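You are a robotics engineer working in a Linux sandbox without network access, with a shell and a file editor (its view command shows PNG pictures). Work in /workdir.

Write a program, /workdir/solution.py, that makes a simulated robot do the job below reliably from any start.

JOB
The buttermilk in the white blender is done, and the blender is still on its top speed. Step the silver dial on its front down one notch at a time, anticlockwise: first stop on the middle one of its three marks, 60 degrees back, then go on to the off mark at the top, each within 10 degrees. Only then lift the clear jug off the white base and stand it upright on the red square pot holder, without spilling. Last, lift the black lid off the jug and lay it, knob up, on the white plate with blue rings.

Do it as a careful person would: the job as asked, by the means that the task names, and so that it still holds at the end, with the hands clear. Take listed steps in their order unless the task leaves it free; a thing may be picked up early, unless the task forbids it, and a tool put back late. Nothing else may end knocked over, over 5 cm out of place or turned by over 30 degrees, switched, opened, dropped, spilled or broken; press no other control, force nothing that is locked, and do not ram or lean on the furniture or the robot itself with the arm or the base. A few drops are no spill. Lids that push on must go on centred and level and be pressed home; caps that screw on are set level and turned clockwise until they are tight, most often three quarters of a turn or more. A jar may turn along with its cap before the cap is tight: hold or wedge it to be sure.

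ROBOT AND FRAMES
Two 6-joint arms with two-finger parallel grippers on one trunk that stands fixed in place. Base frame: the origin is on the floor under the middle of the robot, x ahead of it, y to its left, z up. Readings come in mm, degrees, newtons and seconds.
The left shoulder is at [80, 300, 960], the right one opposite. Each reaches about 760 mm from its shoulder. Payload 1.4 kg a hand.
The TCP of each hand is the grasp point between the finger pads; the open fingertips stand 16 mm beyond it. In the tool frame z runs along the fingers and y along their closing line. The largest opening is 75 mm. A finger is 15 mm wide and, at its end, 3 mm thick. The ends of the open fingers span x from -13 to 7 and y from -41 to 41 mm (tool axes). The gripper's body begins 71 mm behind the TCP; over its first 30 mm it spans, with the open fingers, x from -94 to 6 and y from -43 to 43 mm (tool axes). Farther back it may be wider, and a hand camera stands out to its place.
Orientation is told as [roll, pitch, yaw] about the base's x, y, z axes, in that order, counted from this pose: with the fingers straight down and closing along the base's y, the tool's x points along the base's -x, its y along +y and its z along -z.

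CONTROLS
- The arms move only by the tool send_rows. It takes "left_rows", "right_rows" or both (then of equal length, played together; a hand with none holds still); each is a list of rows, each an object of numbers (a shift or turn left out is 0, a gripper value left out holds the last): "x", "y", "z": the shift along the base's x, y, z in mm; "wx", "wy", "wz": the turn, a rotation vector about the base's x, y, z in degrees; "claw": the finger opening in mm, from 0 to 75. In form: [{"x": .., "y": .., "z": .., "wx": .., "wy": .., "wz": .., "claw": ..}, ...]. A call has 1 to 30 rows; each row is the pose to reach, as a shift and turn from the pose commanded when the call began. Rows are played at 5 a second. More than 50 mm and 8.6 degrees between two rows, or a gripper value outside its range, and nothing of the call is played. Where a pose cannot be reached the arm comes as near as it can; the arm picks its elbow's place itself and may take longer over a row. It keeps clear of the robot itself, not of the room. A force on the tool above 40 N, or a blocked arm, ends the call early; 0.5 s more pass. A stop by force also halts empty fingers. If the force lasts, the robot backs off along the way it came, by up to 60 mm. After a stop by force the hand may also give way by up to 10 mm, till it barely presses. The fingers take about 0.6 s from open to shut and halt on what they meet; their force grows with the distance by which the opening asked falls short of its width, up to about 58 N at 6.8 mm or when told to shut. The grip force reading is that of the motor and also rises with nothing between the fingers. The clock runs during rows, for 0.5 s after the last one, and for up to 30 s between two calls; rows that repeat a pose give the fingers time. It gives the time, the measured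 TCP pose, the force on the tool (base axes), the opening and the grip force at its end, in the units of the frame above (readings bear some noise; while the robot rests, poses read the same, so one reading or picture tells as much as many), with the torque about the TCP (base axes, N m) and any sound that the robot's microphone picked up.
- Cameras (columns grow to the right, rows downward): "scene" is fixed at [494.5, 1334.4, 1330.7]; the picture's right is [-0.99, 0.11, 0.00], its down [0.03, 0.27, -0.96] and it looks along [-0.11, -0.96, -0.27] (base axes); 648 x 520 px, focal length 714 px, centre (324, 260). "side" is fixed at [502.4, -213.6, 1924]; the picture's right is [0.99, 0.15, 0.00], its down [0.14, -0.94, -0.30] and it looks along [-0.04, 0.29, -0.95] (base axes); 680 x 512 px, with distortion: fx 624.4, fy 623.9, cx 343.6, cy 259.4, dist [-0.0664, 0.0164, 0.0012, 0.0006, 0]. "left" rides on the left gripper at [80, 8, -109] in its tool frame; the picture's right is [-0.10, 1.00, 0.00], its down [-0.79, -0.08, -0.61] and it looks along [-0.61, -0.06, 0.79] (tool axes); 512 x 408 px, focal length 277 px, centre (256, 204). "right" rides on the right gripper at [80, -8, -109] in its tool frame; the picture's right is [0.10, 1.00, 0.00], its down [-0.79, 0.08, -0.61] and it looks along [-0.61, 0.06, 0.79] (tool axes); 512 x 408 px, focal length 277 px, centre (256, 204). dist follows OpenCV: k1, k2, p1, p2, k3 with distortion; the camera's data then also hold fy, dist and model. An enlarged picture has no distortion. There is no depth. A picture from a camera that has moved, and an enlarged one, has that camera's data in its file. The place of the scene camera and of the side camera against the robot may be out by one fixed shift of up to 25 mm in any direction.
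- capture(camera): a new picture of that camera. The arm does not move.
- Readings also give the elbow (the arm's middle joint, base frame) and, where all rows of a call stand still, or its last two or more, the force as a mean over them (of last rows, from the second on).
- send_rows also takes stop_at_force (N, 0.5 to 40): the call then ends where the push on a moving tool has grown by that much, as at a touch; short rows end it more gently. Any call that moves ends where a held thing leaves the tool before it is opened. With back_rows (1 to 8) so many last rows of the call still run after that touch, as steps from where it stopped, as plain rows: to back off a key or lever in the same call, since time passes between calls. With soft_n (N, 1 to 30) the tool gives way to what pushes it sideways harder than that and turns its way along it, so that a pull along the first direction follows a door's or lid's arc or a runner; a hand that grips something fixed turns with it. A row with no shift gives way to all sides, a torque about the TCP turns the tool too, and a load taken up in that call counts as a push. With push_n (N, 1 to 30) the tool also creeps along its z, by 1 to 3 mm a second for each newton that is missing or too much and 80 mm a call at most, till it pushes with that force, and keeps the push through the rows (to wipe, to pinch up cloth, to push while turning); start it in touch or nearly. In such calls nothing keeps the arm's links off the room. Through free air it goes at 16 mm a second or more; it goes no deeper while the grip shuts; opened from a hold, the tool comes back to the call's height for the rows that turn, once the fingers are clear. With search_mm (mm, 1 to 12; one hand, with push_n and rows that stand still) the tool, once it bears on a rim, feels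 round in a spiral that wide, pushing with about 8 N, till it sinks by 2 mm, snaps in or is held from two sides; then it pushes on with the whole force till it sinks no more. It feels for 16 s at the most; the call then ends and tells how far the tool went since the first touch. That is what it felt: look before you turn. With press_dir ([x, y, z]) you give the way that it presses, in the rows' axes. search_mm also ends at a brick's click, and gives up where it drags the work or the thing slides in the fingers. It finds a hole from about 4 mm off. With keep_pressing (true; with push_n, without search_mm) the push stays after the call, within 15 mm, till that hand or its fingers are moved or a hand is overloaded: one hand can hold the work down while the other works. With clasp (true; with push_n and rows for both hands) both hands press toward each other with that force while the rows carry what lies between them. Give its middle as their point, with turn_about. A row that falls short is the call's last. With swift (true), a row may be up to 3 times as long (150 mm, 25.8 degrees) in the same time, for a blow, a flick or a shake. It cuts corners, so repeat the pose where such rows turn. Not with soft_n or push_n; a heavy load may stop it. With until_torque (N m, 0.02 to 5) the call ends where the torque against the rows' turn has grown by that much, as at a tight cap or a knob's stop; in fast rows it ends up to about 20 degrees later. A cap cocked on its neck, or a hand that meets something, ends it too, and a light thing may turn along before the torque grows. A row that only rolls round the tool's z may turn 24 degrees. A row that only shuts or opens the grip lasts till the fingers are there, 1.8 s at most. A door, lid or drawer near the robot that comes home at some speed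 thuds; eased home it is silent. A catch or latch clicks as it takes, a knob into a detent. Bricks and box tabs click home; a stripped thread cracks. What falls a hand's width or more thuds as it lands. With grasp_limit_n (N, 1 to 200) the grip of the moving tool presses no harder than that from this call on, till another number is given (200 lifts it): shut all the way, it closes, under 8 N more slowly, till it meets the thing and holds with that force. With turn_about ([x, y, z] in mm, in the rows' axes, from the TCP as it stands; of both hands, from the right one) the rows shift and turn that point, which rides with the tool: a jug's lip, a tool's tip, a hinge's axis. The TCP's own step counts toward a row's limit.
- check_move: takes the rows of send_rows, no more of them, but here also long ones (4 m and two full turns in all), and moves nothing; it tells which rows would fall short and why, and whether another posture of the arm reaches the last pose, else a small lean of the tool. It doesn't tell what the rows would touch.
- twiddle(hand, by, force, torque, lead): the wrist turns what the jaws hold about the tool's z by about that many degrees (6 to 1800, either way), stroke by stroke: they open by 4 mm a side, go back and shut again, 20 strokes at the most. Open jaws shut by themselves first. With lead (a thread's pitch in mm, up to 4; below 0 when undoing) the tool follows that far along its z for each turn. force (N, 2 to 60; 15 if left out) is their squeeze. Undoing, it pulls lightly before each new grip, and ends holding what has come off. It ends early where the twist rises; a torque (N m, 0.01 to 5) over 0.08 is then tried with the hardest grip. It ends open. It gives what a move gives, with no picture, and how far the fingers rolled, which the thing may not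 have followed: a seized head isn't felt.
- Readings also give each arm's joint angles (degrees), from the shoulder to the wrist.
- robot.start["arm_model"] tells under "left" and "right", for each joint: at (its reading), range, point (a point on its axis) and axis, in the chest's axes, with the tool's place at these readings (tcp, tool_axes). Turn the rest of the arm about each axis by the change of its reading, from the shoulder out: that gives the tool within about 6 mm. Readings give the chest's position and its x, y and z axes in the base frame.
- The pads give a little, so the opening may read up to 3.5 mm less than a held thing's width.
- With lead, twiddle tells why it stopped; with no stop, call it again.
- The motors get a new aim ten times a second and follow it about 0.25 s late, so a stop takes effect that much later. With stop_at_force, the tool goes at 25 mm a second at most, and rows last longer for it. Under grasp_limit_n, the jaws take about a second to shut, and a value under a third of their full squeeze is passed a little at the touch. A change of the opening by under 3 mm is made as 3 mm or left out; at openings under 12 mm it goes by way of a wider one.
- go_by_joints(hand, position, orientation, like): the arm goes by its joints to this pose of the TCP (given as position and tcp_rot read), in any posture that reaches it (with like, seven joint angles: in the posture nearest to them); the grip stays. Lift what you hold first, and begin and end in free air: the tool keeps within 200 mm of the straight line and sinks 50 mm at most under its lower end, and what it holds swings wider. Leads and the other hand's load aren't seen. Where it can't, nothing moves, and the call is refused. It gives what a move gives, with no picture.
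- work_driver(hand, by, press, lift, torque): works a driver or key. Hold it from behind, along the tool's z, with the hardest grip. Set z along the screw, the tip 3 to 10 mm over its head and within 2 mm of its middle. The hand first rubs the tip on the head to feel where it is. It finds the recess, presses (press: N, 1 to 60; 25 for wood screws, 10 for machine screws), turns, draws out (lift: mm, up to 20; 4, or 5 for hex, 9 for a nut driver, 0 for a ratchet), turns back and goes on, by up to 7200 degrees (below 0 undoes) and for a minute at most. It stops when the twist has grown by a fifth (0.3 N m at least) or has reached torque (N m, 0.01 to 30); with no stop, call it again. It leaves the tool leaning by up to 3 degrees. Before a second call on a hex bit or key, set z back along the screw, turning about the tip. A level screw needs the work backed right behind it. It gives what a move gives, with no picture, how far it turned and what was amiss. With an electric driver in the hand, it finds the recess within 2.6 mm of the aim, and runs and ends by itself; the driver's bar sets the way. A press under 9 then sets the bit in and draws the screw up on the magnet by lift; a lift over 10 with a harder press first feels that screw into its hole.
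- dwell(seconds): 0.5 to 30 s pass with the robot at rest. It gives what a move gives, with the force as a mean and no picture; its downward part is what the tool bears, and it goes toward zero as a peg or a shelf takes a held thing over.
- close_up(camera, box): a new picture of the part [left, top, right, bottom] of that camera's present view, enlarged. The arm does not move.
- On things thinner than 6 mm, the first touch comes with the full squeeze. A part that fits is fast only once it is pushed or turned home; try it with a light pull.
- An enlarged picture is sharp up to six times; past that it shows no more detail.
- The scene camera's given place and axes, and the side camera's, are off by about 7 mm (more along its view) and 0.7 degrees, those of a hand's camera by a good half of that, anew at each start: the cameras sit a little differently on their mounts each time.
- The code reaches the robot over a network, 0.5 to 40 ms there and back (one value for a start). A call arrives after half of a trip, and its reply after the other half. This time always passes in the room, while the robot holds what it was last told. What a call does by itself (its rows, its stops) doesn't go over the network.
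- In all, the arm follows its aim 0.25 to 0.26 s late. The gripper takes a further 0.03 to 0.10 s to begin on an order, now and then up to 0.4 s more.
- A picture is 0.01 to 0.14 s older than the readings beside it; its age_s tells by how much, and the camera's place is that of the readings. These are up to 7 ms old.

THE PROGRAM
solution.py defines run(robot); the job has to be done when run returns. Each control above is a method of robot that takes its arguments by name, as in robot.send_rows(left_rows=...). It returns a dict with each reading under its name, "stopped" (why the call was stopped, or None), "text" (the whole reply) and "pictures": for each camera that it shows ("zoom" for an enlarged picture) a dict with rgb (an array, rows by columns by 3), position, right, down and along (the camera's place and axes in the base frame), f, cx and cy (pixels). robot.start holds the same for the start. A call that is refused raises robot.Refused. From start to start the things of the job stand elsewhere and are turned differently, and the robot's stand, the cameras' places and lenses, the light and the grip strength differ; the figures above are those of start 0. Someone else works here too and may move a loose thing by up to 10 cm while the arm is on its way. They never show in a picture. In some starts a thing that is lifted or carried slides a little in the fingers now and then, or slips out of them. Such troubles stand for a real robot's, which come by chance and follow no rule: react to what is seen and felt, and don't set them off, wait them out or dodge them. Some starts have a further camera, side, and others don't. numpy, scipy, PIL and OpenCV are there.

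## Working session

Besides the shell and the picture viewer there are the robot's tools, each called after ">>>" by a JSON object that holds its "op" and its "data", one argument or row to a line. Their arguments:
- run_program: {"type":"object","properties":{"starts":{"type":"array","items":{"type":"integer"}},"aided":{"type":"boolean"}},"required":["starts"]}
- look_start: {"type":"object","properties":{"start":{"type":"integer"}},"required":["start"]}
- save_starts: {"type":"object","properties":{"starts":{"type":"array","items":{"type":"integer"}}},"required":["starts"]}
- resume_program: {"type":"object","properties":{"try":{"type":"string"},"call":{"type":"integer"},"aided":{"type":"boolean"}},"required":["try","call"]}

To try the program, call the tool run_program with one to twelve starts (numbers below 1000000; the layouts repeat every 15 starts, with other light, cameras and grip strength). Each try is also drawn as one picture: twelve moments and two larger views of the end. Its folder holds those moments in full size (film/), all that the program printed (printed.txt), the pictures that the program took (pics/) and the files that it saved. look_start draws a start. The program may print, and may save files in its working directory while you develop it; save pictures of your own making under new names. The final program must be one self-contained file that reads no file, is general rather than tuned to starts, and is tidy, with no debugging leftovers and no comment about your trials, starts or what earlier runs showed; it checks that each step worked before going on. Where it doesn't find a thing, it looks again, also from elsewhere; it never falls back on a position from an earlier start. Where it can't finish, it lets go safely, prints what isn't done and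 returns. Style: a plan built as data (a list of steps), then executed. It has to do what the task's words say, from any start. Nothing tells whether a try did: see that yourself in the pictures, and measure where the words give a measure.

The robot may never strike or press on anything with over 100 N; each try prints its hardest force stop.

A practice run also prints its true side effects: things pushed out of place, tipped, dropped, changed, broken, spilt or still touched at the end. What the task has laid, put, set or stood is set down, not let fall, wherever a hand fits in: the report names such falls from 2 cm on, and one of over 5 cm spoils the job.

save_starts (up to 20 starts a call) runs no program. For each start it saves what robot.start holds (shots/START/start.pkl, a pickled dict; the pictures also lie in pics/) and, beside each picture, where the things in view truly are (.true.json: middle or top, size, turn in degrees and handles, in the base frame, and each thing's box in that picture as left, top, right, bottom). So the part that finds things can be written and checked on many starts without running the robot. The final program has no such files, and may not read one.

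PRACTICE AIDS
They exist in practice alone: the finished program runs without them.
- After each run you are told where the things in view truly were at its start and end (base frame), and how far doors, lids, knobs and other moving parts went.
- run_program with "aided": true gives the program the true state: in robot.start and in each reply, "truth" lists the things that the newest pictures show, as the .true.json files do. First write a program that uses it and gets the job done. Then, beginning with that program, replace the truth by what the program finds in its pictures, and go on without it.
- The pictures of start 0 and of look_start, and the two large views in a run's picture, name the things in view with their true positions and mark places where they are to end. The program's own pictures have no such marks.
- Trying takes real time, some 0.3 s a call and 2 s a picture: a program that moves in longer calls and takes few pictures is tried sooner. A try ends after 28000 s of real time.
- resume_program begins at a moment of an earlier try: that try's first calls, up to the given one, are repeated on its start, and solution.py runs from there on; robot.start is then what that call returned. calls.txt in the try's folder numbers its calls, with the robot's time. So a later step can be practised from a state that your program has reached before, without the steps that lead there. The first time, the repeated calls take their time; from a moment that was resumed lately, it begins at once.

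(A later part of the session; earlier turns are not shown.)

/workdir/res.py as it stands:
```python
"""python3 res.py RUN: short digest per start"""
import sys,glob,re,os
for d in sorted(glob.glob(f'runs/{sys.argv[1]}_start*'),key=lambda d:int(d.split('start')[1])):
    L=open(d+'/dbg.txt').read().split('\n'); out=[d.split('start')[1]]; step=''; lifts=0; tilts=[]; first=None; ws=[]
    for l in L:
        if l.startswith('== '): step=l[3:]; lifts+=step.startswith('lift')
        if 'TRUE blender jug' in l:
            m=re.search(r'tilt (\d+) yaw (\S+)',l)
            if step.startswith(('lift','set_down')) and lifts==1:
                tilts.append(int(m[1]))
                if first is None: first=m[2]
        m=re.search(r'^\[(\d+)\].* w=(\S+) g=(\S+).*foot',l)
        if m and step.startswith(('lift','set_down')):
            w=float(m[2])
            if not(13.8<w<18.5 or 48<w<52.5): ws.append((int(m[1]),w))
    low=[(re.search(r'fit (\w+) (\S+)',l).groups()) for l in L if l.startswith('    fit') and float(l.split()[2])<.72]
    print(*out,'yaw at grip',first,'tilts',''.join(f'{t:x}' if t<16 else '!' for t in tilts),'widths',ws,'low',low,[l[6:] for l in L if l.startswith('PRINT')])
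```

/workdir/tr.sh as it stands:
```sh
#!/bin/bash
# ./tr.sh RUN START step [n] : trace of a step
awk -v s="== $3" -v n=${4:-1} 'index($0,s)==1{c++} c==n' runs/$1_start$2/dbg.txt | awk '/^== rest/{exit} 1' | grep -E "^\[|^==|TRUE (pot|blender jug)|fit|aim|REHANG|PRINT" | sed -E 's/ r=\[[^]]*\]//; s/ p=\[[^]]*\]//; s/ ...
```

>>> {"op": "run_program", "data": {
  "starts": [75,76,77,78,79,80,81,82]
}}

```text
start 75: the program ran to its end; ended at 229 s after 198 calls; force stops 0; side effects: none; picture: runs/051_start75/film.png
truly, at the start (base frame, mm): mixer grinder speed dial middle [577.0, -60.0, 885.0], turned to 120.0 degrees (shut 0.0, open 120.0); blender jug middle [670.0, -85.0, 1053.0], turned -90.0 degrees; pot holder middle [480.0, 100.0, 806.0], turned -90.0 degrees; blender lid middle [670.0, -60.0, 1162.0], turned -90.0 degrees; dinner plate middle [320.0, 349.0, 812.0], turned -87.0 degrees; tongs middle [515.0, 425.0, 815.0], turned -87.0 degrees; chilli middle [450.0, -100.0, 810.0], turned -80.0 degrees; chilli middle [485.0, -100.0, 810.0], turned -88.0 degrees; chilli middle [520.0, -100.0, 810.0], turned -96.0 degrees; oil spoon middle [565.0, 500.0, 807.0], turned 82.0 degrees; top right drawers drawer middle [441.0, 50.0, 688.0], slid to 0.0 (shut 0.0, open 475.0); dish cloth middle [303.0, -3.0, 801.0], its own corners [[224.0, 82.0, 801.0], [219.0, -77.0, 801.0], [378.0, -84.0, 801.0], [383.0, 75.0, 801.0]], 100% lying open; oil jar middle [722.0, 437.0, 874.0], turned -72.0 degrees; lid middle [722.0, 437.0, 940.0], turned -72.0 degrees; wooden spatula middle [687.0, 506.0, 869.0], turned -178.0 degrees; mixer grinder middle [670.0, -60.0, 875.0], turned -90.0 degrees
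truly, at the end (base frame, mm): mixer grinder speed dial middle [577.0, -60.0, 885.0], turned to 0.0 degrees (shut 0.0, open 120.0); blender jug middle [491.0, 82.0, 913.0], turned -64.0 degrees; pot holder middle [486.0, 105.0, 806.0], turned -89.0 degrees; blender lid middle [329.0, 351.0, 822.0], turned -35.0 degrees; dinner plate middle [320.0, 349.0, 812.0], turned -87.0 degrees; tongs middle [515.0, 425.0, 815.0], turned -87.0 degrees; chilli middle [450.0, -100.0, 810.0], turned -80.0 degrees; chilli middle [485.0, -100.0, 810.0], turned -88.0 degrees; chilli middle [520.0, -100.0, 810.0], turned -96.0 degrees; oil spoon middle [565.0, 500.0, 807.0], turned 82.0 degrees; lid middle [722.0, 437.0, 940.0], turned -72.0 degrees; dish cloth middle [303.0, -3.0, 801.0], its own corners [[224.0, 82.0, 801.0], [219.0, -77.0, 801.0], [378.0, -84.0, 801.0], [383.0, 75.0, 801.0]], 100% lying open; mixer grinder drive middle [670.0, -60.0, 946.0], turned to 127167.1 degrees (shut 0.0, open 180.0)
truly, parts that move: mixer grinder speed dial turns from 0 (shut) to 120 (open) degrees: 120 at the start, 0 to 120 on the way, 0 at the end; top right drawers drawer slides from 0 (shut) to 475 (open) mm: 0 at the start, 0 to 0 on the way, 0 at the end; kitchen scale tare button slides from 0 (shut) to 2 (open) mm: -0 at the start, -0 to -0 on the way, -0 at the end; mixer grinder drive turns from 0 (shut) to 180 (open) degrees: 127167 at the start, 127167 to 127167 on the way, 127167 at the end
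Done.

start 76: the program ran to its end; ended at 229 s after 197 calls; force stops 0; side effects: none; picture: runs/051_start76/film.png
truly, at the start (base frame, mm): mixer grinder speed dial middle [627.0, -10.0, 885.0], turned to 120.0 degrees (shut 0.0, open 120.0); blender jug middle [720.0, -35.0, 1053.0], turned -90.0 degrees; pot holder middle [530.0, 150.0, 806.0], turned -90.0 degrees; blender lid middle [720.0, -10.0, 1162.0], turned -90.0 degrees; dinner plate middle [357.0, 383.0, 812.0], turned 6.0 degrees; tongs middle [565.0, 475.0, 815.0], turned -87.0 degrees; dish cloth middle [353.0, 47.0, 801.0], its own corners [[274.0, 132.0, 801.0], [269.0, -27.0, 801.0], [428.0, -34.0, 801.0], [433.0, 125.0, 801.0]], 100% lying open; chilli middle [500.0, -50.0, 810.0], turned -80.0 degrees; chilli middle [535.0, -50.0, 810.0], turned -88.0 degrees; top right drawers drawer middle [491.0, 100.0, 688.0], slid to 0.0 (shut 0.0, open 475.0); chilli middle [570.0, -50.0, 810.0], turned -96.0 degrees; oil spoon middle [615.0, 550.0, 807.0], turned 82.0 degrees; kitchen scale tare button middle [744.0, 140.0, 819.0], slid to -0.0 (shut 0.0, open 2.0); second right drawers drawer middle [491.0, 100.0, 566.0], slid to 0.0 (shut 0.0, open 475.0); oil jar middle [772.0, 487.0, 874.0], turned -72.0 degrees; turmeric jar middle [815.0, 355.0, 923.0], turned 180.0 degrees
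truly, at the end (base frame, mm): mixer grinder speed dial middle [627.0, -10.0, 885.0], turned to 0.2 degrees (shut 0.0, open 120.0); blender jug middle [540.0, 137.0, 913.0], turned -42.0 degrees; pot holder middle [534.0, 153.0, 806.0], turned -90.0 degrees; blender lid middle [360.0, 384.0, 822.0], turned -2.0 degrees; dinner plate middle [357.0, 383.0, 812.0], turned 6.0 degrees; tongs middle [565.0, 475.0, 815.0], turned -87.0 degrees; dish cloth middle [353.0, 47.0, 801.0], its own corners [[274.0, 132.0, 801.0], [269.0, -27.0, 801.0], [428.0, -34.0, 801.0], [433.0, 125.0, 801.0]], 100% lying open; chilli middle [500.0, -50.0, 810.0], turned -80.0 degrees; chilli middle [535.0, -50.0, 810.0], turned -88.0 degrees
truly, parts that move: mixer grinder speed dial turns from 0 (shut) to 120 (open) degrees: 120 at the start, 0.2 to 120 on the way, 0.2 at the end; top right drawers drawer slides from 0 (shut) to 475 (open) mm: 0 at the start, 0 to 0 on the way, 0 at the end; kitchen scale tare button slides from 0 (shut) to 2 (open) mm: -0 at the start, -0 to -0 on the way, -0 at the end; second right drawers drawer slides from 0 (shut) to 475 (open) mm: 0 at the start, 0 to 0 on the way, 0 at the end; mixer grinder drive turns from 0 (shut) to 180 (open) degrees: 128413 at the start, 128413 to 128413 on the way, 128413 at the end; right pot cupboard door turns from 0 (shut) to 108 (open) degrees: 0 at the start, 0 to 0 on the way, 0 at the end
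Done.

start 77: the program ran to its end; ended at 216 s after 187 calls; force stops 0; side effects: none; picture: runs/051_start77/film.png
truly, at the start (base frame, mm): mixer grinder speed dial middle [627.0, -60.0, 885.0], turned to 120.0 degrees (shut 0.0, open 120.0); blender jug middle [720.0, -85.0, 1053.0], turned -90.0 degrees; pot holder middle [620.0, 142.0, 806.0], turned 92.0 degrees; blender lid middle [720.0, -60.0, 1162.0], turned -90.0 degrees; dinner plate middle [384.0, 348.0, 812.0], turned 89.0 degrees; tongs middle [565.0, 425.0, 815.0], turned -87.0 degrees; chilli middle [500.0, -100.0, 810.0], turned -80.0 degrees; chilli middle [535.0, -100.0, 810.0], turned -88.0 degrees; chilli middle [570.0, -100.0, 810.0], turned -96.0 degrees; dish cloth middle [353.0, -3.0, 801.0], its own corners [[274.0, 82.0, 801.0], [269.0, -77.0, 801.0], [428.0, -84.0, 801.0], [433.0, 75.0, 801.0]], 100% lying open; oil spoon middle [615.0, 500.0, 807.0], turned 82.0 degrees; top right drawers drawer middle [491.0, 50.0, 688.0], slid to 0.0 (shut 0.0, open 475.0); cinnamon jar middle [735.0, 305.0, 923.0], turned 180.0 degrees; lid middle [735.0, 305.0, 957.0], turned 180.0 degrees; paprika jar middle [740.0, 305.0, 1045.0], turned 180.0 degrees; lid middle [740.0, 305.0, 1079.0], turned 180.0 degrees
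truly, at the end (base frame, mm): mixer grinder speed dial middle [627.0, -60.0, 885.0], turned to 0.0 degrees (shut 0.0, open 120.0); blender jug middle [645.0, 116.0, 912.0], turned -71.0 degrees; pot holder middle [621.0, 142.0, 806.0], turned 92.0 degrees; blender lid middle [386.0, 344.0, 822.0], turned -80.0 degrees; dinner plate middle [384.0, 348.0, 812.0], turned 89.0 degrees; tongs middle [565.0, 425.0, 815.0], turned -87.0 degrees; chilli middle [500.0, -100.0, 810.0], turned -80.0 degrees; lid middle [740.0, 305.0, 1079.0], turned 180.0 degrees; paprika jar middle [740.0, 305.0, 1045.0], turned 180.0 degrees; chilli middle [535.0, -100.0, 810.0], turned -88.0 degrees; lid middle [735.0, 305.0, 957.0], turned 180.0 degrees; chilli middle [570.0, -100.0, 810.0], turned -96.0 degrees; cinnamon jar middle [735.0, 305.0, 923.0], turned 180.0 degrees; dish cloth middle [353.0, -3.0, 801.0], its own corners [[274.0, 82.0, 801.0], [269.0, -77.0, 801.0], [428.0, -84.0, 801.0], [433.0, 75.0, 801.0]], 100% lying open
truly, parts that move: mixer grinder speed dial turns from 0 (shut) to 120 (open) degrees: 120 at the start, 0 to 120 on the way, 0 at the end; top right drawers drawer slides from 0 (shut) to 475 (open) mm: 0 at the start, 0 to 0 on the way, 0 at the end; kitchen scale tare button slides from 0 (shut) to 2 (open) mm: -0 at the start, -0 to -0 on the way, -0 at the end; second right drawers drawer slides from 0 (shut) to 475 (open) mm: 0 at the start, 0 to 0 on the way, 0 at the end; mixer grinder drive turns from 0 (shut) to 180 (open) degrees: 124974 at the start, 124974 to 124974 on the way, 124974 at the end
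Done.

start 78: the program ran to its end; ended at 225 s after 196 calls; force stops 0; side effects: none; picture: runs/051_start78/film.png
truly, at the start (base frame, mm): mixer grinder speed dial middle [577.0, -110.0, 885.0], turned to 120.0 degrees (shut 0.0, open 120.0); blender jug middle [670.0, -135.0, 1053.0], turned -90.0 degrees; pot holder middle [509.0, 65.0, 806.0], turned 96.0 degrees; blender lid middle [670.0, -110.0, 1162.0], turned -90.0 degrees; dinner plate middle [302.0, 303.0, 812.0], turned 177.0 degrees; tongs middle [515.0, 375.0, 815.0], turned -87.0 degrees; chilli middle [450.0, -150.0, 810.0], turned -80.0 degrees; chilli middle [485.0, -150.0, 810.0], turned -88.0 degrees; chilli middle [520.0, -150.0, 810.0], turned -96.0 degrees; oil spoon middle [565.0, 450.0, 807.0], turned 82.0 degrees; dish cloth middle [303.0, -53.0, 801.0], its own corners [[224.0, 32.0, 801.0], [219.0, -127.0, 801.0], [378.0, -134.0, 801.0], [383.0, 25.0, 801.0]], 100% lying open; cinnamon jar middle [685.0, 255.0, 923.0], turned 180.0 degrees; lid middle [685.0, 255.0, 957.0], turned 180.0 degrees; mixer grinder middle [670.0, -110.0, 875.0], turned -90.0 degrees; wooden spatula middle [687.0, 456.0, 869.0], turned -178.0 degrees; paprika jar middle [690.0, 255.0, 1045.0], turned 180.0 degrees
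truly, at the end (base frame, mm): mixer grinder speed dial middle [577.0, -110.0, 885.0], turned to 0.1 degrees (shut 0.0, open 120.0); blender jug middle [531.0, 45.0, 912.0], turned -94.0 degrees; pot holder middle [515.0, 68.0, 806.0], turned 96.0 degrees; blender lid middle [307.0, 312.0, 822.0], turned -36.0 degrees; dinner plate middle [302.0, 303.0, 812.0], turned 177.0 degrees; tongs middle [515.0, 375.0, 815.0], turned -87.0 degrees; chilli middle [450.0, -150.0, 810.0], turned -80.0 degrees; lid middle [690.0, 255.0, 1079.0], turned 180.0 degrees; paprika jar middle [690.0, 255.0, 1045.0], turned 180.0 degrees; chilli middle [485.0, -150.0, 810.0], turned -88.0 degrees; chilli middle [520.0, -150.0, 810.0], turned -96.0 degrees; lid middle [685.0, 255.0, 957.0], turned 180.0 degrees; cinnamon jar middle [685.0, 255.0, 923.0], turned 180.0 degrees; dish cloth middle [303.0, -53.0, 801.0], its own corners [[224.0, 32.0, 801.0], [219.0, -127.0, 801.0], [378.0, -134.0, 801.0], [383.0, 25.0, 801.0]], 100% lying open; oil spoon middle [565.0, 450.0, 807.0], turned 82.0 degrees; mixer grinder drive middle [670.0, -110.0, 946.0], turned to 126939.1 degrees (shut 0.0, open 180.0)
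truly, parts that move: mixer grinder speed dial turns from 0 (shut) to 120 (open) degrees: 120 at the start, 0.1 to 120 on the way, 0.1 at the end; top right drawers drawer slides from 0 (shut) to 475 (open) mm: 0 at the start, 0 to 0 on the way, 0 at the end; kitchen scale tare button slides from 0 (shut) to 2 (open) mm: -0 at the start, -0 to -0 on the way, -0 at the end; second right drawers drawer slides from 0 (shut) to 475 (open) mm: 0 at the start, 0 to 0 on the way, 0 at the end; mixer grinder drive turns from 0 (shut) to 180 (open) degrees: 126939 at the start, 126939 to 126939 on the way, 126939 at the end; right pot cupboard door turns from 0 (shut) to 108 (open) degrees: 0 at the start, 0 to 0 on the way, 0 at the end
Done.

start 79: the program ran to its end; ended at 214 s after 188 calls; force stops 0; side effects: none; picture: runs/051_start79/film.png
truly, at the start (base frame, mm): mixer grinder speed dial middle [627.0, -110.0, 885.0], turned to 120.0 degrees (shut 0.0, open 120.0); blender jug middle [720.0, -135.0, 1053.0], turned -90.0 degrees; pot holder middle [530.0, 21.0, 806.0], turned 170.0 degrees; blender lid middle [720.0, -110.0, 1162.0], turned -90.0 degrees; dinner plate middle [390.0, 260.0, 812.0], turned -90.0 degrees; chilli middle [500.0, -150.0, 810.0], turned -80.0 degrees; tongs middle [565.0, 375.0, 815.0], turned -87.0 degrees; chilli middle [535.0, -150.0, 810.0], turned -88.0 degrees; chilli middle [570.0, -150.0, 810.0], turned -96.0 degrees; dish cloth middle [353.0, -53.0, 801.0], its own corners [[274.0, 32.0, 801.0], [269.0, -127.0, 801.0], [428.0, -134.0, 801.0], [433.0, 25.0, 801.0]], 100% lying open; oil spoon middle [615.0, 450.0, 807.0], turned 82.0 degrees; top right drawers drawer middle [491.0, 0.0,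 688.0], slid to 0.0 (shut 0.0, open 475.0); chutney bowl middle [500.0, 650.0, 820.0], turned -90.0 degrees; mixer grinder middle [720.0, -110.0, 875.0], turned -90.0 degrees; wooden spatula middle [737.0, 456.0, 869.0], turned -178.0 degrees; oil jar middle [772.0, 387.0, 874.0], turned -72.0 degrees
truly, at the end (base frame, mm): mixer grinder speed dial middle [627.0, -110.0, 885.0], turned to 0.0 degrees (shut 0.0, open 120.0); blender jug middle [538.0, 12.0, 913.0], turned -95.0 degrees; pot holder middle [536.0, 25.0, 806.0], turned 170.0 degrees; blender lid middle [394.0, 260.0, 822.0], turned -92.0 degrees; dinner plate middle [390.0, 260.0, 812.0], turned -90.0 degrees; chilli middle [500.0, -150.0, 810.0], turned -80.0 degrees; tongs middle [565.0, 375.0, 815.0], turned -87.0 degrees; chilli middle [535.0, -150.0, 810.0], turned -88.0 degrees; dish cloth middle [353.0, -53.0, 801.0], its own corners [[274.0, 32.0, 801.0], [269.0, -127.0, 801.0], [428.0, -134.0, 801.0], [433.0, 25.0, 801.0]], 100% lying open; chilli middle [570.0, -150.0, 810.0], turned -96.0 degrees; oil spoon middle [615.0, 450.0, 807.0], turned 82.0 degrees
truly, parts that move: mixer grinder speed dial turns from 0 (shut) to 120 (open) degrees: 120 at the start, 0 to 120 on the way, 0 at the end; top right drawers drawer slides from 0 (shut) to 475 (open) mm: 0 at the start, 0 to 0 on the way, 0 at the end; second right drawers drawer slides from 0 (shut) to 475 (open) mm: 0 at the start, 0 to 0 on the way, 0 at the end; kitchen scale tare button slides from 0 (shut) to 2 (open) mm: -0 at the start, -0 to -0 on the way, -0 at the end; tap spout turns from 0 (shut) to 60 (open) degrees: 0 at the start, 0 to 0 on the way, 0 at the end
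Done.

start 80: the program ran to its end; ended at 218 s after 187 calls; force stops 0; side effects: none; picture: runs/051_start80/film.png
truly, at the start (base frame, mm): mixer grinder speed dial middle [627.0, -60.0, 885.0], turned to 120.0 degrees (shut 0.0, open 120.0); blender jug middle [720.0, -85.0, 1053.0], turned -90.0 degrees; pot holder middle [530.0, 100.0, 806.0], turned -90.0 degrees; blender lid middle [720.0, -60.0, 1162.0], turned -90.0 degrees; dinner plate middle [370.0, 422.0, 812.0], turned 5.0 degrees; tongs middle [565.0, 425.0, 815.0], turned -87.0 degrees; chilli middle [500.0, -100.0, 810.0], turned -80.0 degrees; chilli middle [535.0, -100.0, 810.0], turned -88.0 degrees; chilli middle [570.0, -100.0, 810.0], turned -96.0 degrees; dish cloth middle [353.0, -3.0, 801.0], its own corners [[274.0, 82.0, 801.0], [269.0, -77.0, 801.0], [428.0, -84.0, 801.0], [433.0, 75.0, 801.0]], 100% lying open; oil spoon middle [615.0, 500.0, 807.0], turned 82.0 degrees; cinnamon jar middle [735.0, 305.0, 923.0], turned 180.0 degrees; lid middle [735.0, 305.0, 957.0], turned 180.0 degrees; paprika jar middle [740.0, 305.0, 1045.0], turned 180.0 degrees; lid middle [740.0, 305.0, 1079.0], turned 180.0 degrees; wooden spatula middle [737.0, 506.0, 869.0], turned -178.0 degrees
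truly, at the end (base frame, mm): mixer grinder speed dial middle [627.0, -60.0, 885.0], turned to 0.2 degrees (shut 0.0, open 120.0); blender jug middle [544.0, 88.0, 913.0], turned -61.0 degrees; pot holder middle [540.0, 108.0, 806.0], turned -88.0 degrees; blender lid middle [370.0, 424.0, 822.0], turned -21.0 degrees; dinner plate middle [370.0, 422.0, 812.0], turned 5.0 degrees; tongs middle [565.0, 425.0, 815.0], turned -87.0 degrees; chilli middle [500.0, -100.0, 810.0], turned -80.0 degrees; lid middle [740.0, 305.0, 1079.0], turned 180.0 degrees; paprika jar middle [740.0, 305.0, 1045.0], turned 180.0 degrees; chilli middle [535.0, -100.0, 810.0], turned -88.0 degrees; lid middle [735.0, 305.0, 957.0], turned 180.0 degrees; chilli middle [570.0, -100.0, 810.0], turned -96.0 degrees; cinnamon jar middle [735.0, 305.0, 923.0], turned 180.0 degrees; dish cloth middle [353.0, -3.0, 801.0], its own corners [[274.0, 82.0, 801.0], [269.0, -77.0, 801.0], [428.0, -84.0, 801.0], [433.0, 75.0, 801.0]], 100% lying open
truly, parts that move: mixer grinder speed dial turns from 0 (shut) to 120 (open) degrees: 120 at the start, 0.2 to 120 on the way, 0.2 at the end; kitchen scale tare button slides from 0 (shut) to 2 (open) mm: -0 at the start, -0 to -0 on the way, -0 at the end; mixer grinder drive turns from 0 (shut) to 180 (open) degrees: 125646 at the start, 125646 to 125646 on the way, 125646 at the end
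Done.

start 81: the program ran to its end; ended at 290 s after 256 calls; force stops 0; side effects: none; picture: runs/051_start81/film.png
truly, at the start (base frame, mm): mixer grinder speed dial middle [577.0, -60.0, 885.0], turned to 120.0 degrees (shut 0.0, open 120.0); blender jug middle [670.0, -85.0, 1053.0], turned -90.0 degrees; pot holder middle [512.0, 119.0, 806.0], turned 0.0 degrees; blender lid middle [670.0, -60.0, 1162.0], turned -90.0 degrees; dinner plate middle [331.0, 369.0, 812.0], turned 0.0 degrees; tongs middle [515.0, 425.0, 815.0], turned -87.0 degrees; chilli middle [450.0, -100.0, 810.0], turned -80.0 degrees; chilli middle [485.0, -100.0, 810.0], turned -88.0 degrees; chilli middle [520.0, -100.0, 810.0], turned -96.0 degrees; cinnamon jar middle [685.0, 305.0, 923.0], turned 180.0 degrees; oil spoon middle [565.0, 500.0, 807.0], turned 82.0 degrees; lid middle [685.0, 305.0, 957.0], turned 180.0 degrees; dish cloth middle [303.0, -3.0, 801.0], its own corners [[224.0, 82.0, 801.0], [219.0, -77.0, 801.0], [378.0, -84.0, 801.0], [383.0, 75.0, 801.0]], 100% lying open; paprika jar middle [690.0, 305.0, 1045.0], turned 180.0 degrees; lid middle [690.0, 305.0, 1079.0], turned 180.0 degrees; oil jar middle [722.0, 437.0, 874.0], turned -72.0 degrees
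truly, at the end (base frame, mm): mixer grinder speed dial middle [577.0, -60.0, 885.0], turned to 0.4 degrees (shut 0.0, open 120.0); blender jug middle [514.0, 90.0, 912.0], turned -100.0 degrees; pot holder middle [521.0, 127.0, 806.0], turned 1.0 degrees; blender lid middle [331.0, 366.0, 822.0], turned -76.0 degrees; dinner plate middle [331.0, 369.0, 812.0], turned 1.0 degrees; lid middle [690.0, 305.0, 1079.0], turned 180.0 degrees; paprika jar middle [690.0, 305.0, 1045.0], turned 180.0 degrees; tongs middle [515.0, 425.0, 815.0], turned -87.0 degrees; chilli middle [450.0, -100.0, 810.0], turned -80.0 degrees; lid middle [685.0, 305.0, 957.0], turned 180.0 degrees; chilli middle [485.0, -100.0, 810.0], turned -88.0 degrees; cinnamon jar middle [685.0, 305.0, 923.0], turned 180.0 degrees; chilli middle [520.0, -100.0, 810.0], turned -96.0 degrees; oil spoon middle [565.0, 500.0, 807.0], turned 82.0 degrees; lid middle [722.0, 437.0, 940.0], turned -72.0 degrees; dish cloth middle [303.0, -3.0, 801.0], its own corners [[224.0, 82.0, 801.0], [219.0, -77.0, 801.0], [378.0, -84.0, 801.0], [383.0, 75.0, 801.0]], 100% lying open
truly, parts that move: mixer grinder speed dial turns from 0 (shut) to 120 (open) degrees: 120 at the start, 0.4 to 120 on the way, 0.4 at the end; kitchen scale tare button slides from 0 (shut) to 2 (open) mm: -0 at the start, -0 to -0 on the way, -0 at the end; tap spout turns from 0 (shut) to 60 (open) degrees: 0 at the start, 0 to 0 on the way, 0 at the end; tap lever turns from 0 (shut) to 40 (open) degrees: 0 at the start, 0 to 0 on the way, 0 at the end; mixer grinder drive turns from 0 (shut) to 180 (open) degrees: 133378 at the start, 133378 to 133378 on the way, 133378 at the end
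Looking again: the pot holder has been moved.
Done.

start 82: the program ran to its end; ended at 218 s after 193 calls; force stops 0; side effects: none; picture: runs/051_start82/film.png
truly, at the start (base frame, mm): mixer grinder speed dial middle [577.0, -60.0, 885.0], turned to 120.0 degrees (shut 0.0, open 120.0); blender jug middle [670.0, -85.0, 1053.0], turned -90.0 degrees; pot holder middle [547.0, 127.0, 806.0], turned 177.0 degrees; blender lid middle [670.0, -60.0, 1162.0], turned -90.0 degrees; dinner plate middle [310.0, 386.0, 812.0], turned 102.0 degrees; tongs middle [515.0, 425.0, 815.0], turned -87.0 degrees; chilli middle [450.0, -100.0, 810.0], turned -80.0 degrees; chilli middle [485.0, -100.0, 810.0], turned -88.0 degrees; chilli middle [520.0, -100.0, 810.0], turned -96.0 degrees; oil spoon middle [565.0, 500.0, 807.0], turned 82.0 degrees; dish cloth middle [303.0, -3.0, 801.0], its own corners [[224.0, 82.0, 801.0], [219.0, -77.0, 801.0], [378.0, -84.0, 801.0], [383.0, 75.0, 801.0]], 100% lying open; oil jar middle [722.0, 437.0, 874.0], turned -72.0 degrees; lid middle [722.0, 437.0, 940.0], turned -72.0 degrees; wooden spatula middle [687.0, 506.0, 869.0], turned -178.0 degrees; mixer grinder middle [670.0, -60.0, 875.0], turned -90.0 degrees; kitchen scale tare button middle [694.0, 90.0, 819.0], slid to -0.0 (shut 0.0, open 2.0)
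truly, at the end (base frame, mm): mixer grinder speed dial middle [577.0, -60.0, 885.0], turned to 0.2 degrees (shut 0.0, open 120.0); blender jug middle [562.0, 113.0, 913.0], turned -91.0 degrees; pot holder middle [551.0, 130.0, 806.0], turned 178.0 degrees; blender lid middle [316.0, 393.0, 822.0], turned -92.0 degrees; dinner plate middle [310.0, 386.0, 812.0], turned 102.0 degrees; tongs middle [515.0, 425.0, 815.0], turned -87.0 degrees; chilli middle [450.0, -100.0, 810.0], turned -80.0 degrees; chilli middle [485.0, -100.0, 810.0], turned -88.0 degrees; chilli middle [520.0, -100.0, 810.0], turned -96.0 degrees; oil spoon middle [565.0, 500.0, 807.0], turned 82.0 degrees; lid middle [722.0, 437.0, 940.0], turned -72.0 degrees; dish cloth middle [303.0, -3.0, 801.0], its own corners [[224.0, 82.0, 801.0], [219.0, -77.0, 801.0], [378.0, -84.0, 801.0], [383.0, 75.0, 801.0]], 100% lying open; mixer grinder drive middle [670.0, -60.0, 946.0], turned to 125419.9 degrees (shut 0.0, open 180.0)
truly, parts that move: mixer grinder speed dial turns from 0 (shut) to 120 (open) degrees: 120 at the start, 0.2 to 120 on the way, 0.2 at the end; kitchen scale tare button slides from 0 (shut) to 2 (open) mm: -0 at the start, -0 to -0 on the way, -0 at the end; mixer grinder drive turns from 0 (shut) to 180 (open) degrees: 125420 at the start, 125420 to 125420 on the way, 125420 at the end; spice rack drawer slides from 0 (shut) to 70 (open) mm: 0 at the start, 0 to 0 on the way, 0 at the end
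Done.
```

```bash
cd /workdir; python3 res.py 051 | sed -E 's/yaw at grip None tilts//'; ./tr.sh 051 81 set_down | grep -vE "dwell|capture" | awk '/Looking again/{print; exit} 1' | cut -c1-150 | grep -vE "fit COLLAR 0.[0-5]" | tail -42
```

```text
75   widths [] low [('HELD_JUG', '0.67'), ('HELD_JUG', '0.58'), ('HELD_JUG', '0.20'), ('COLLAR', '0.28'), ('COLLAR', '0.63')] ['Done.']
76   widths [] low [('HELD_JUG', '0.30'), ('HELD_JUG', '0.60'), ('COLLAR', '0.36'), ('COLLAR', '0.31'), ('HELD_JUG', '0.61'), ('COLLAR', '0.70'), ('HELD_JUG', '0.63'), ('COLLAR', '0.71'), ('COLLAR', '0.48')] ['Done.']
77   widths [] low [('HELD_JUG', '0.58'), ('HELD_JUG', '0.59'), ('HELD_JUG', '0.57'), ('COLLAR', '0.65'), ('HELD_JUG', '0.57'), ('LID_TOP', '0.66')] ['Done.']
78   widths [] low [('HELD_JUG', '0.50'), ('HELD_JUG', '0.51'), ('HELD_JUG', '0.51'), ('HELD_JUG', '0.49'), ('COLLAR', '0.51'), ('HELD_JUG', '0.51')] ['Done.']
79   widths [] low [('HELD_JUG', '0.54'), ('HELD_JUG', '0.54'), ('HELD_JUG', '0.54'), ('HELD_JUG', '0.57'), ('COLLAR', '0.63'), ('HELD_JUG', '0.56'), ('LID_TOP', '0.64')] ['Done.']
80   widths [] low [('HELD_JUG', '0.50'), ('HELD_JUG', '0.47'), ('HELD_JUG', '0.47'), ('HELD_JUG', '0.47')] ['Done.']
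81   widths [(80, 29.4)] low [('HELD_JUG', '0.22'), ('COLLAR', '0.45'), ('COLLAR', '0.28'), ('COLLAR', '0.23'), ('POT_HOLDER', '0.71'), ('COLLAR', '0.58'), ('COLLAR', '0.49'), ('POT_HOLDER', '0.71'), ('COLLAR', '0.70'), ('COLLAR', '0.55'), ('COLLAR', '0.65'), ('COLLAR', '0.21'), ('COLLAR', '0.71'), ('POT_HOLDER', '0.69'), ('HELD_JUG', '0.66'), ('COLLAR', '0.46'), ('HELD_JUG', '0.70'), ('COLLAR', '0.66'), ('HELD_JUG', '0.71'), ('HELD_JUG', '0.67')] ['Looking again: the pot holder has been moved.', 'Done.']
82   widths [] low [('HELD_JUG', '0.48'), ('HELD_JUG', '0.46'), ('COLLAR', '0.67'), ('COLLAR', '0.33'), ('HELD_JUG', '0.53'), ('COLLAR', '0.55'), ('HELD_JUG', '0.53'), ('HELD_JUG', '0.54')] ['Done.']

== set_down
[93] t=110.4 close_up left
    fit POT_HOLDER 0.73 at [ 511.  -271.7  800.3] moved [-9.2 -0.3 -0.2] rot [ 9.  -2.5 18.4] 0.6s
[94] t=111.8 J w=14.7 g=58.2 q=[-20.1   3.4 123.5 -61.8  62.   15.6] foot=[ 524.3 -250.4 1061.4] aim [ 521.2 -249.5 1053.2] lag [ 3.1 -0.9  8.2] rake 
[95] t=112.7 J w=14.7 g=57.9 q=[-20.2   6.4 127.  -67.5  61.9  15.6] foot=[ 523.9 -250.4 1032.4] aim [ 521.2 -249.5 1028.4] lag [ 2.7 -0.9  4. ] rake 
[96] t=113.6 J w=14.7 g=58.1 q=[-20.1   9.8 129.8 -74.1  61.9  15.7] foot=[ 524.9 -250.2 1008.2] aim [ 521.2 -249.5 1003.5] lag [ 3.7 -0.7  4.7] rake 
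[97] t=114.4 J w=14.7 g=58.5 q=[-20.   12.2 131.1 -75.5  61.8  15.1] foot=[ 523.4 -249.9  985.6] aim [ 521.2 -249.5  978.6] lag [ 2.2 -0.4  7. ] rake 
[98] t=115.3 J w=14.7 g=58.4 q=[-19.8  15.3 131.7 -77.2  61.3  13.5] foot=[ 524.  -251.7  960.4] aim [ 521.2 -249.5  953.7] lag [ 2.8 -2.2  6.7] rake 
[99] t=116.2 J w=14.7 g=58.4 q=[-19.1  18.  131.8 -76.2  61.2  11.1] foot=[ 523.5 -250.8  933.5] aim [ 521.2 -249.5  928.8] lag [ 2.2 -1.3  4.7] rake 
    fit HELD_JUG 0.78 at [ 544.1 -368.5 1047.5] moved [-2.7 -4.  -1.8] rot [ 4.8 -6.3 17.7] 1.5s
[102] t=117.2 close_up left
    fit COLLAR 0.97 at [ 520.8 -267.   935.3] moved [27.6 32.4 -7.1] rot [ 2.6  3.7 19.9] 0.9s
    fit COLLAR 0.97 at [ 520.8 -267.   935.3] moved [ 42.4  36.3 -10.9] rot [ 2.7  3.7 20.5] 0.7s
    fit POT_HOLDER 0.71 at [ 518.2 -268.2  801. ] moved [7.2 3.5 0.7] rot [ 9.  -2.5 18.3] 0.4s
    REHANG lean [-10.4  18.6   0. ] |21| place [ 502.5 -278.7  904.5] tcp in jug [   5.1 -125.1  114.7] pivot [-35.3 -21.5 -26.1]
[103] t=122.8 J w=14.7 g=58.2 q=[-19.4  20.4 131.6 -75.3  60.3  10.1] foot=[ 498.5 -283.   885.5] aim [ 499.4 -286.1  884.7] lag [-0.9  3.1  0.8] rake
[104] t=123.8 J w=14.7 g=58.4 q=[-20.5  23.2 131.6 -77.3  59.8  10.1] foot=[ 498.9 -290.9  870.8] aim [ 498.1 -293.9  868.5] lag [0.8 3.  2.3] rake [ 
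[105] t=124.7 J w=14.7 g=57.8 q=[-21.4  25.5 130.9 -78.3  58.2  10. ] foot=[ 497.2 -297.2  859.4] aim [ 496.7 -301.8  852.3] lag [0.5 4.5 7.1] rake [ 
    fit HELD_JUG 0.76 at [ 548.1 -385.2  998.3] moved [-3.5 -3.6 -3.1] rot [ 5.4 -2.6 17.8] 1.8s
[108] t=125.8 close_up left
    fit COLLAR 0.90 at [ 513.3 -283.4  893.6] moved [-3.7 -6.7  5.4] rot [ 3.   7.6 20.3] 0.5s
    fit COLLAR 0.90 at [ 513.1 -283.   893.8] moved [13.1 -1.2 -0.7] rot [ 3.   7.6 21.6] 0.4s
    fit COLLAR 0.89 at [ 513.6 -284.1  893.3] moved [-21.2 -12.    9. ] rot [ 3.   7.7 19. ] 0.3s
    fit POT_HOLDER 0.71 at [ 518.3 -268.7  801. ] moved [ 0.1 -0.5 -0.1] rot [ 9.  -2.5 18.6] 0.5s
    REHANG lean [-9.8 19.   0. ] |21| place [ 496.7 -296.3  860.3] tcp in jug [   5.1 -125.1  114.7] pivot [-37.7 -20.3 -21.6]
[109] t=129.7 J w=14.7 g=57.9 q=[-21.2  25.7 130.4 -77.7  57.5   9.9] foot=[ 495.7 -294.1  859.4] aim [ 497.9 -300.7  844.6] lag [-2.1  6.6 14.8] rake
[110] t=130.5 J w=14.7 g=57.9 q=[-21.5  26.3 130.1 -78.2  56.8  11. ] foot=[ 495.3 -293.3  860.2] aim [ 500.  -301.5  835.9] lag [-4.7  8.3 24.3] rake
    fit HELD_JUG 0.75 at [ 549.8 -382.5  996.6] moved [-3.4 -3.5 -3.3] rot [ 6.4 -2.4 19. ] 0.8s
[113] t=131.5 close_up left
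    fit COLLAR 0.70 at [ 494.7 -279.1  821.4] moved [-18.4 -10.4  -0.7] rot [19.6  0.1 20.5] 0.3s
    fit COLLAR 0.65 at [ 510.  -293.7  815.7] moved [-20.7 -30.3  -2.2] rot [18.8  0.2 20.3] 0.3s
    fit COLLAR 0.71 at [ 556.9 -279.9  818. ] moved [  8.2 -20.5  -2.4] rot [18.5  0.3 20. ] 0.3s
    fit POT_HOLDER 0.69 at [ 511.  -272.2  800.3] moved [-7.3 -3.5 -0.7] rot [ 9.  -2.4 18.1] 0.3s
PRINT Looking again: the pot holder has been moved.
```

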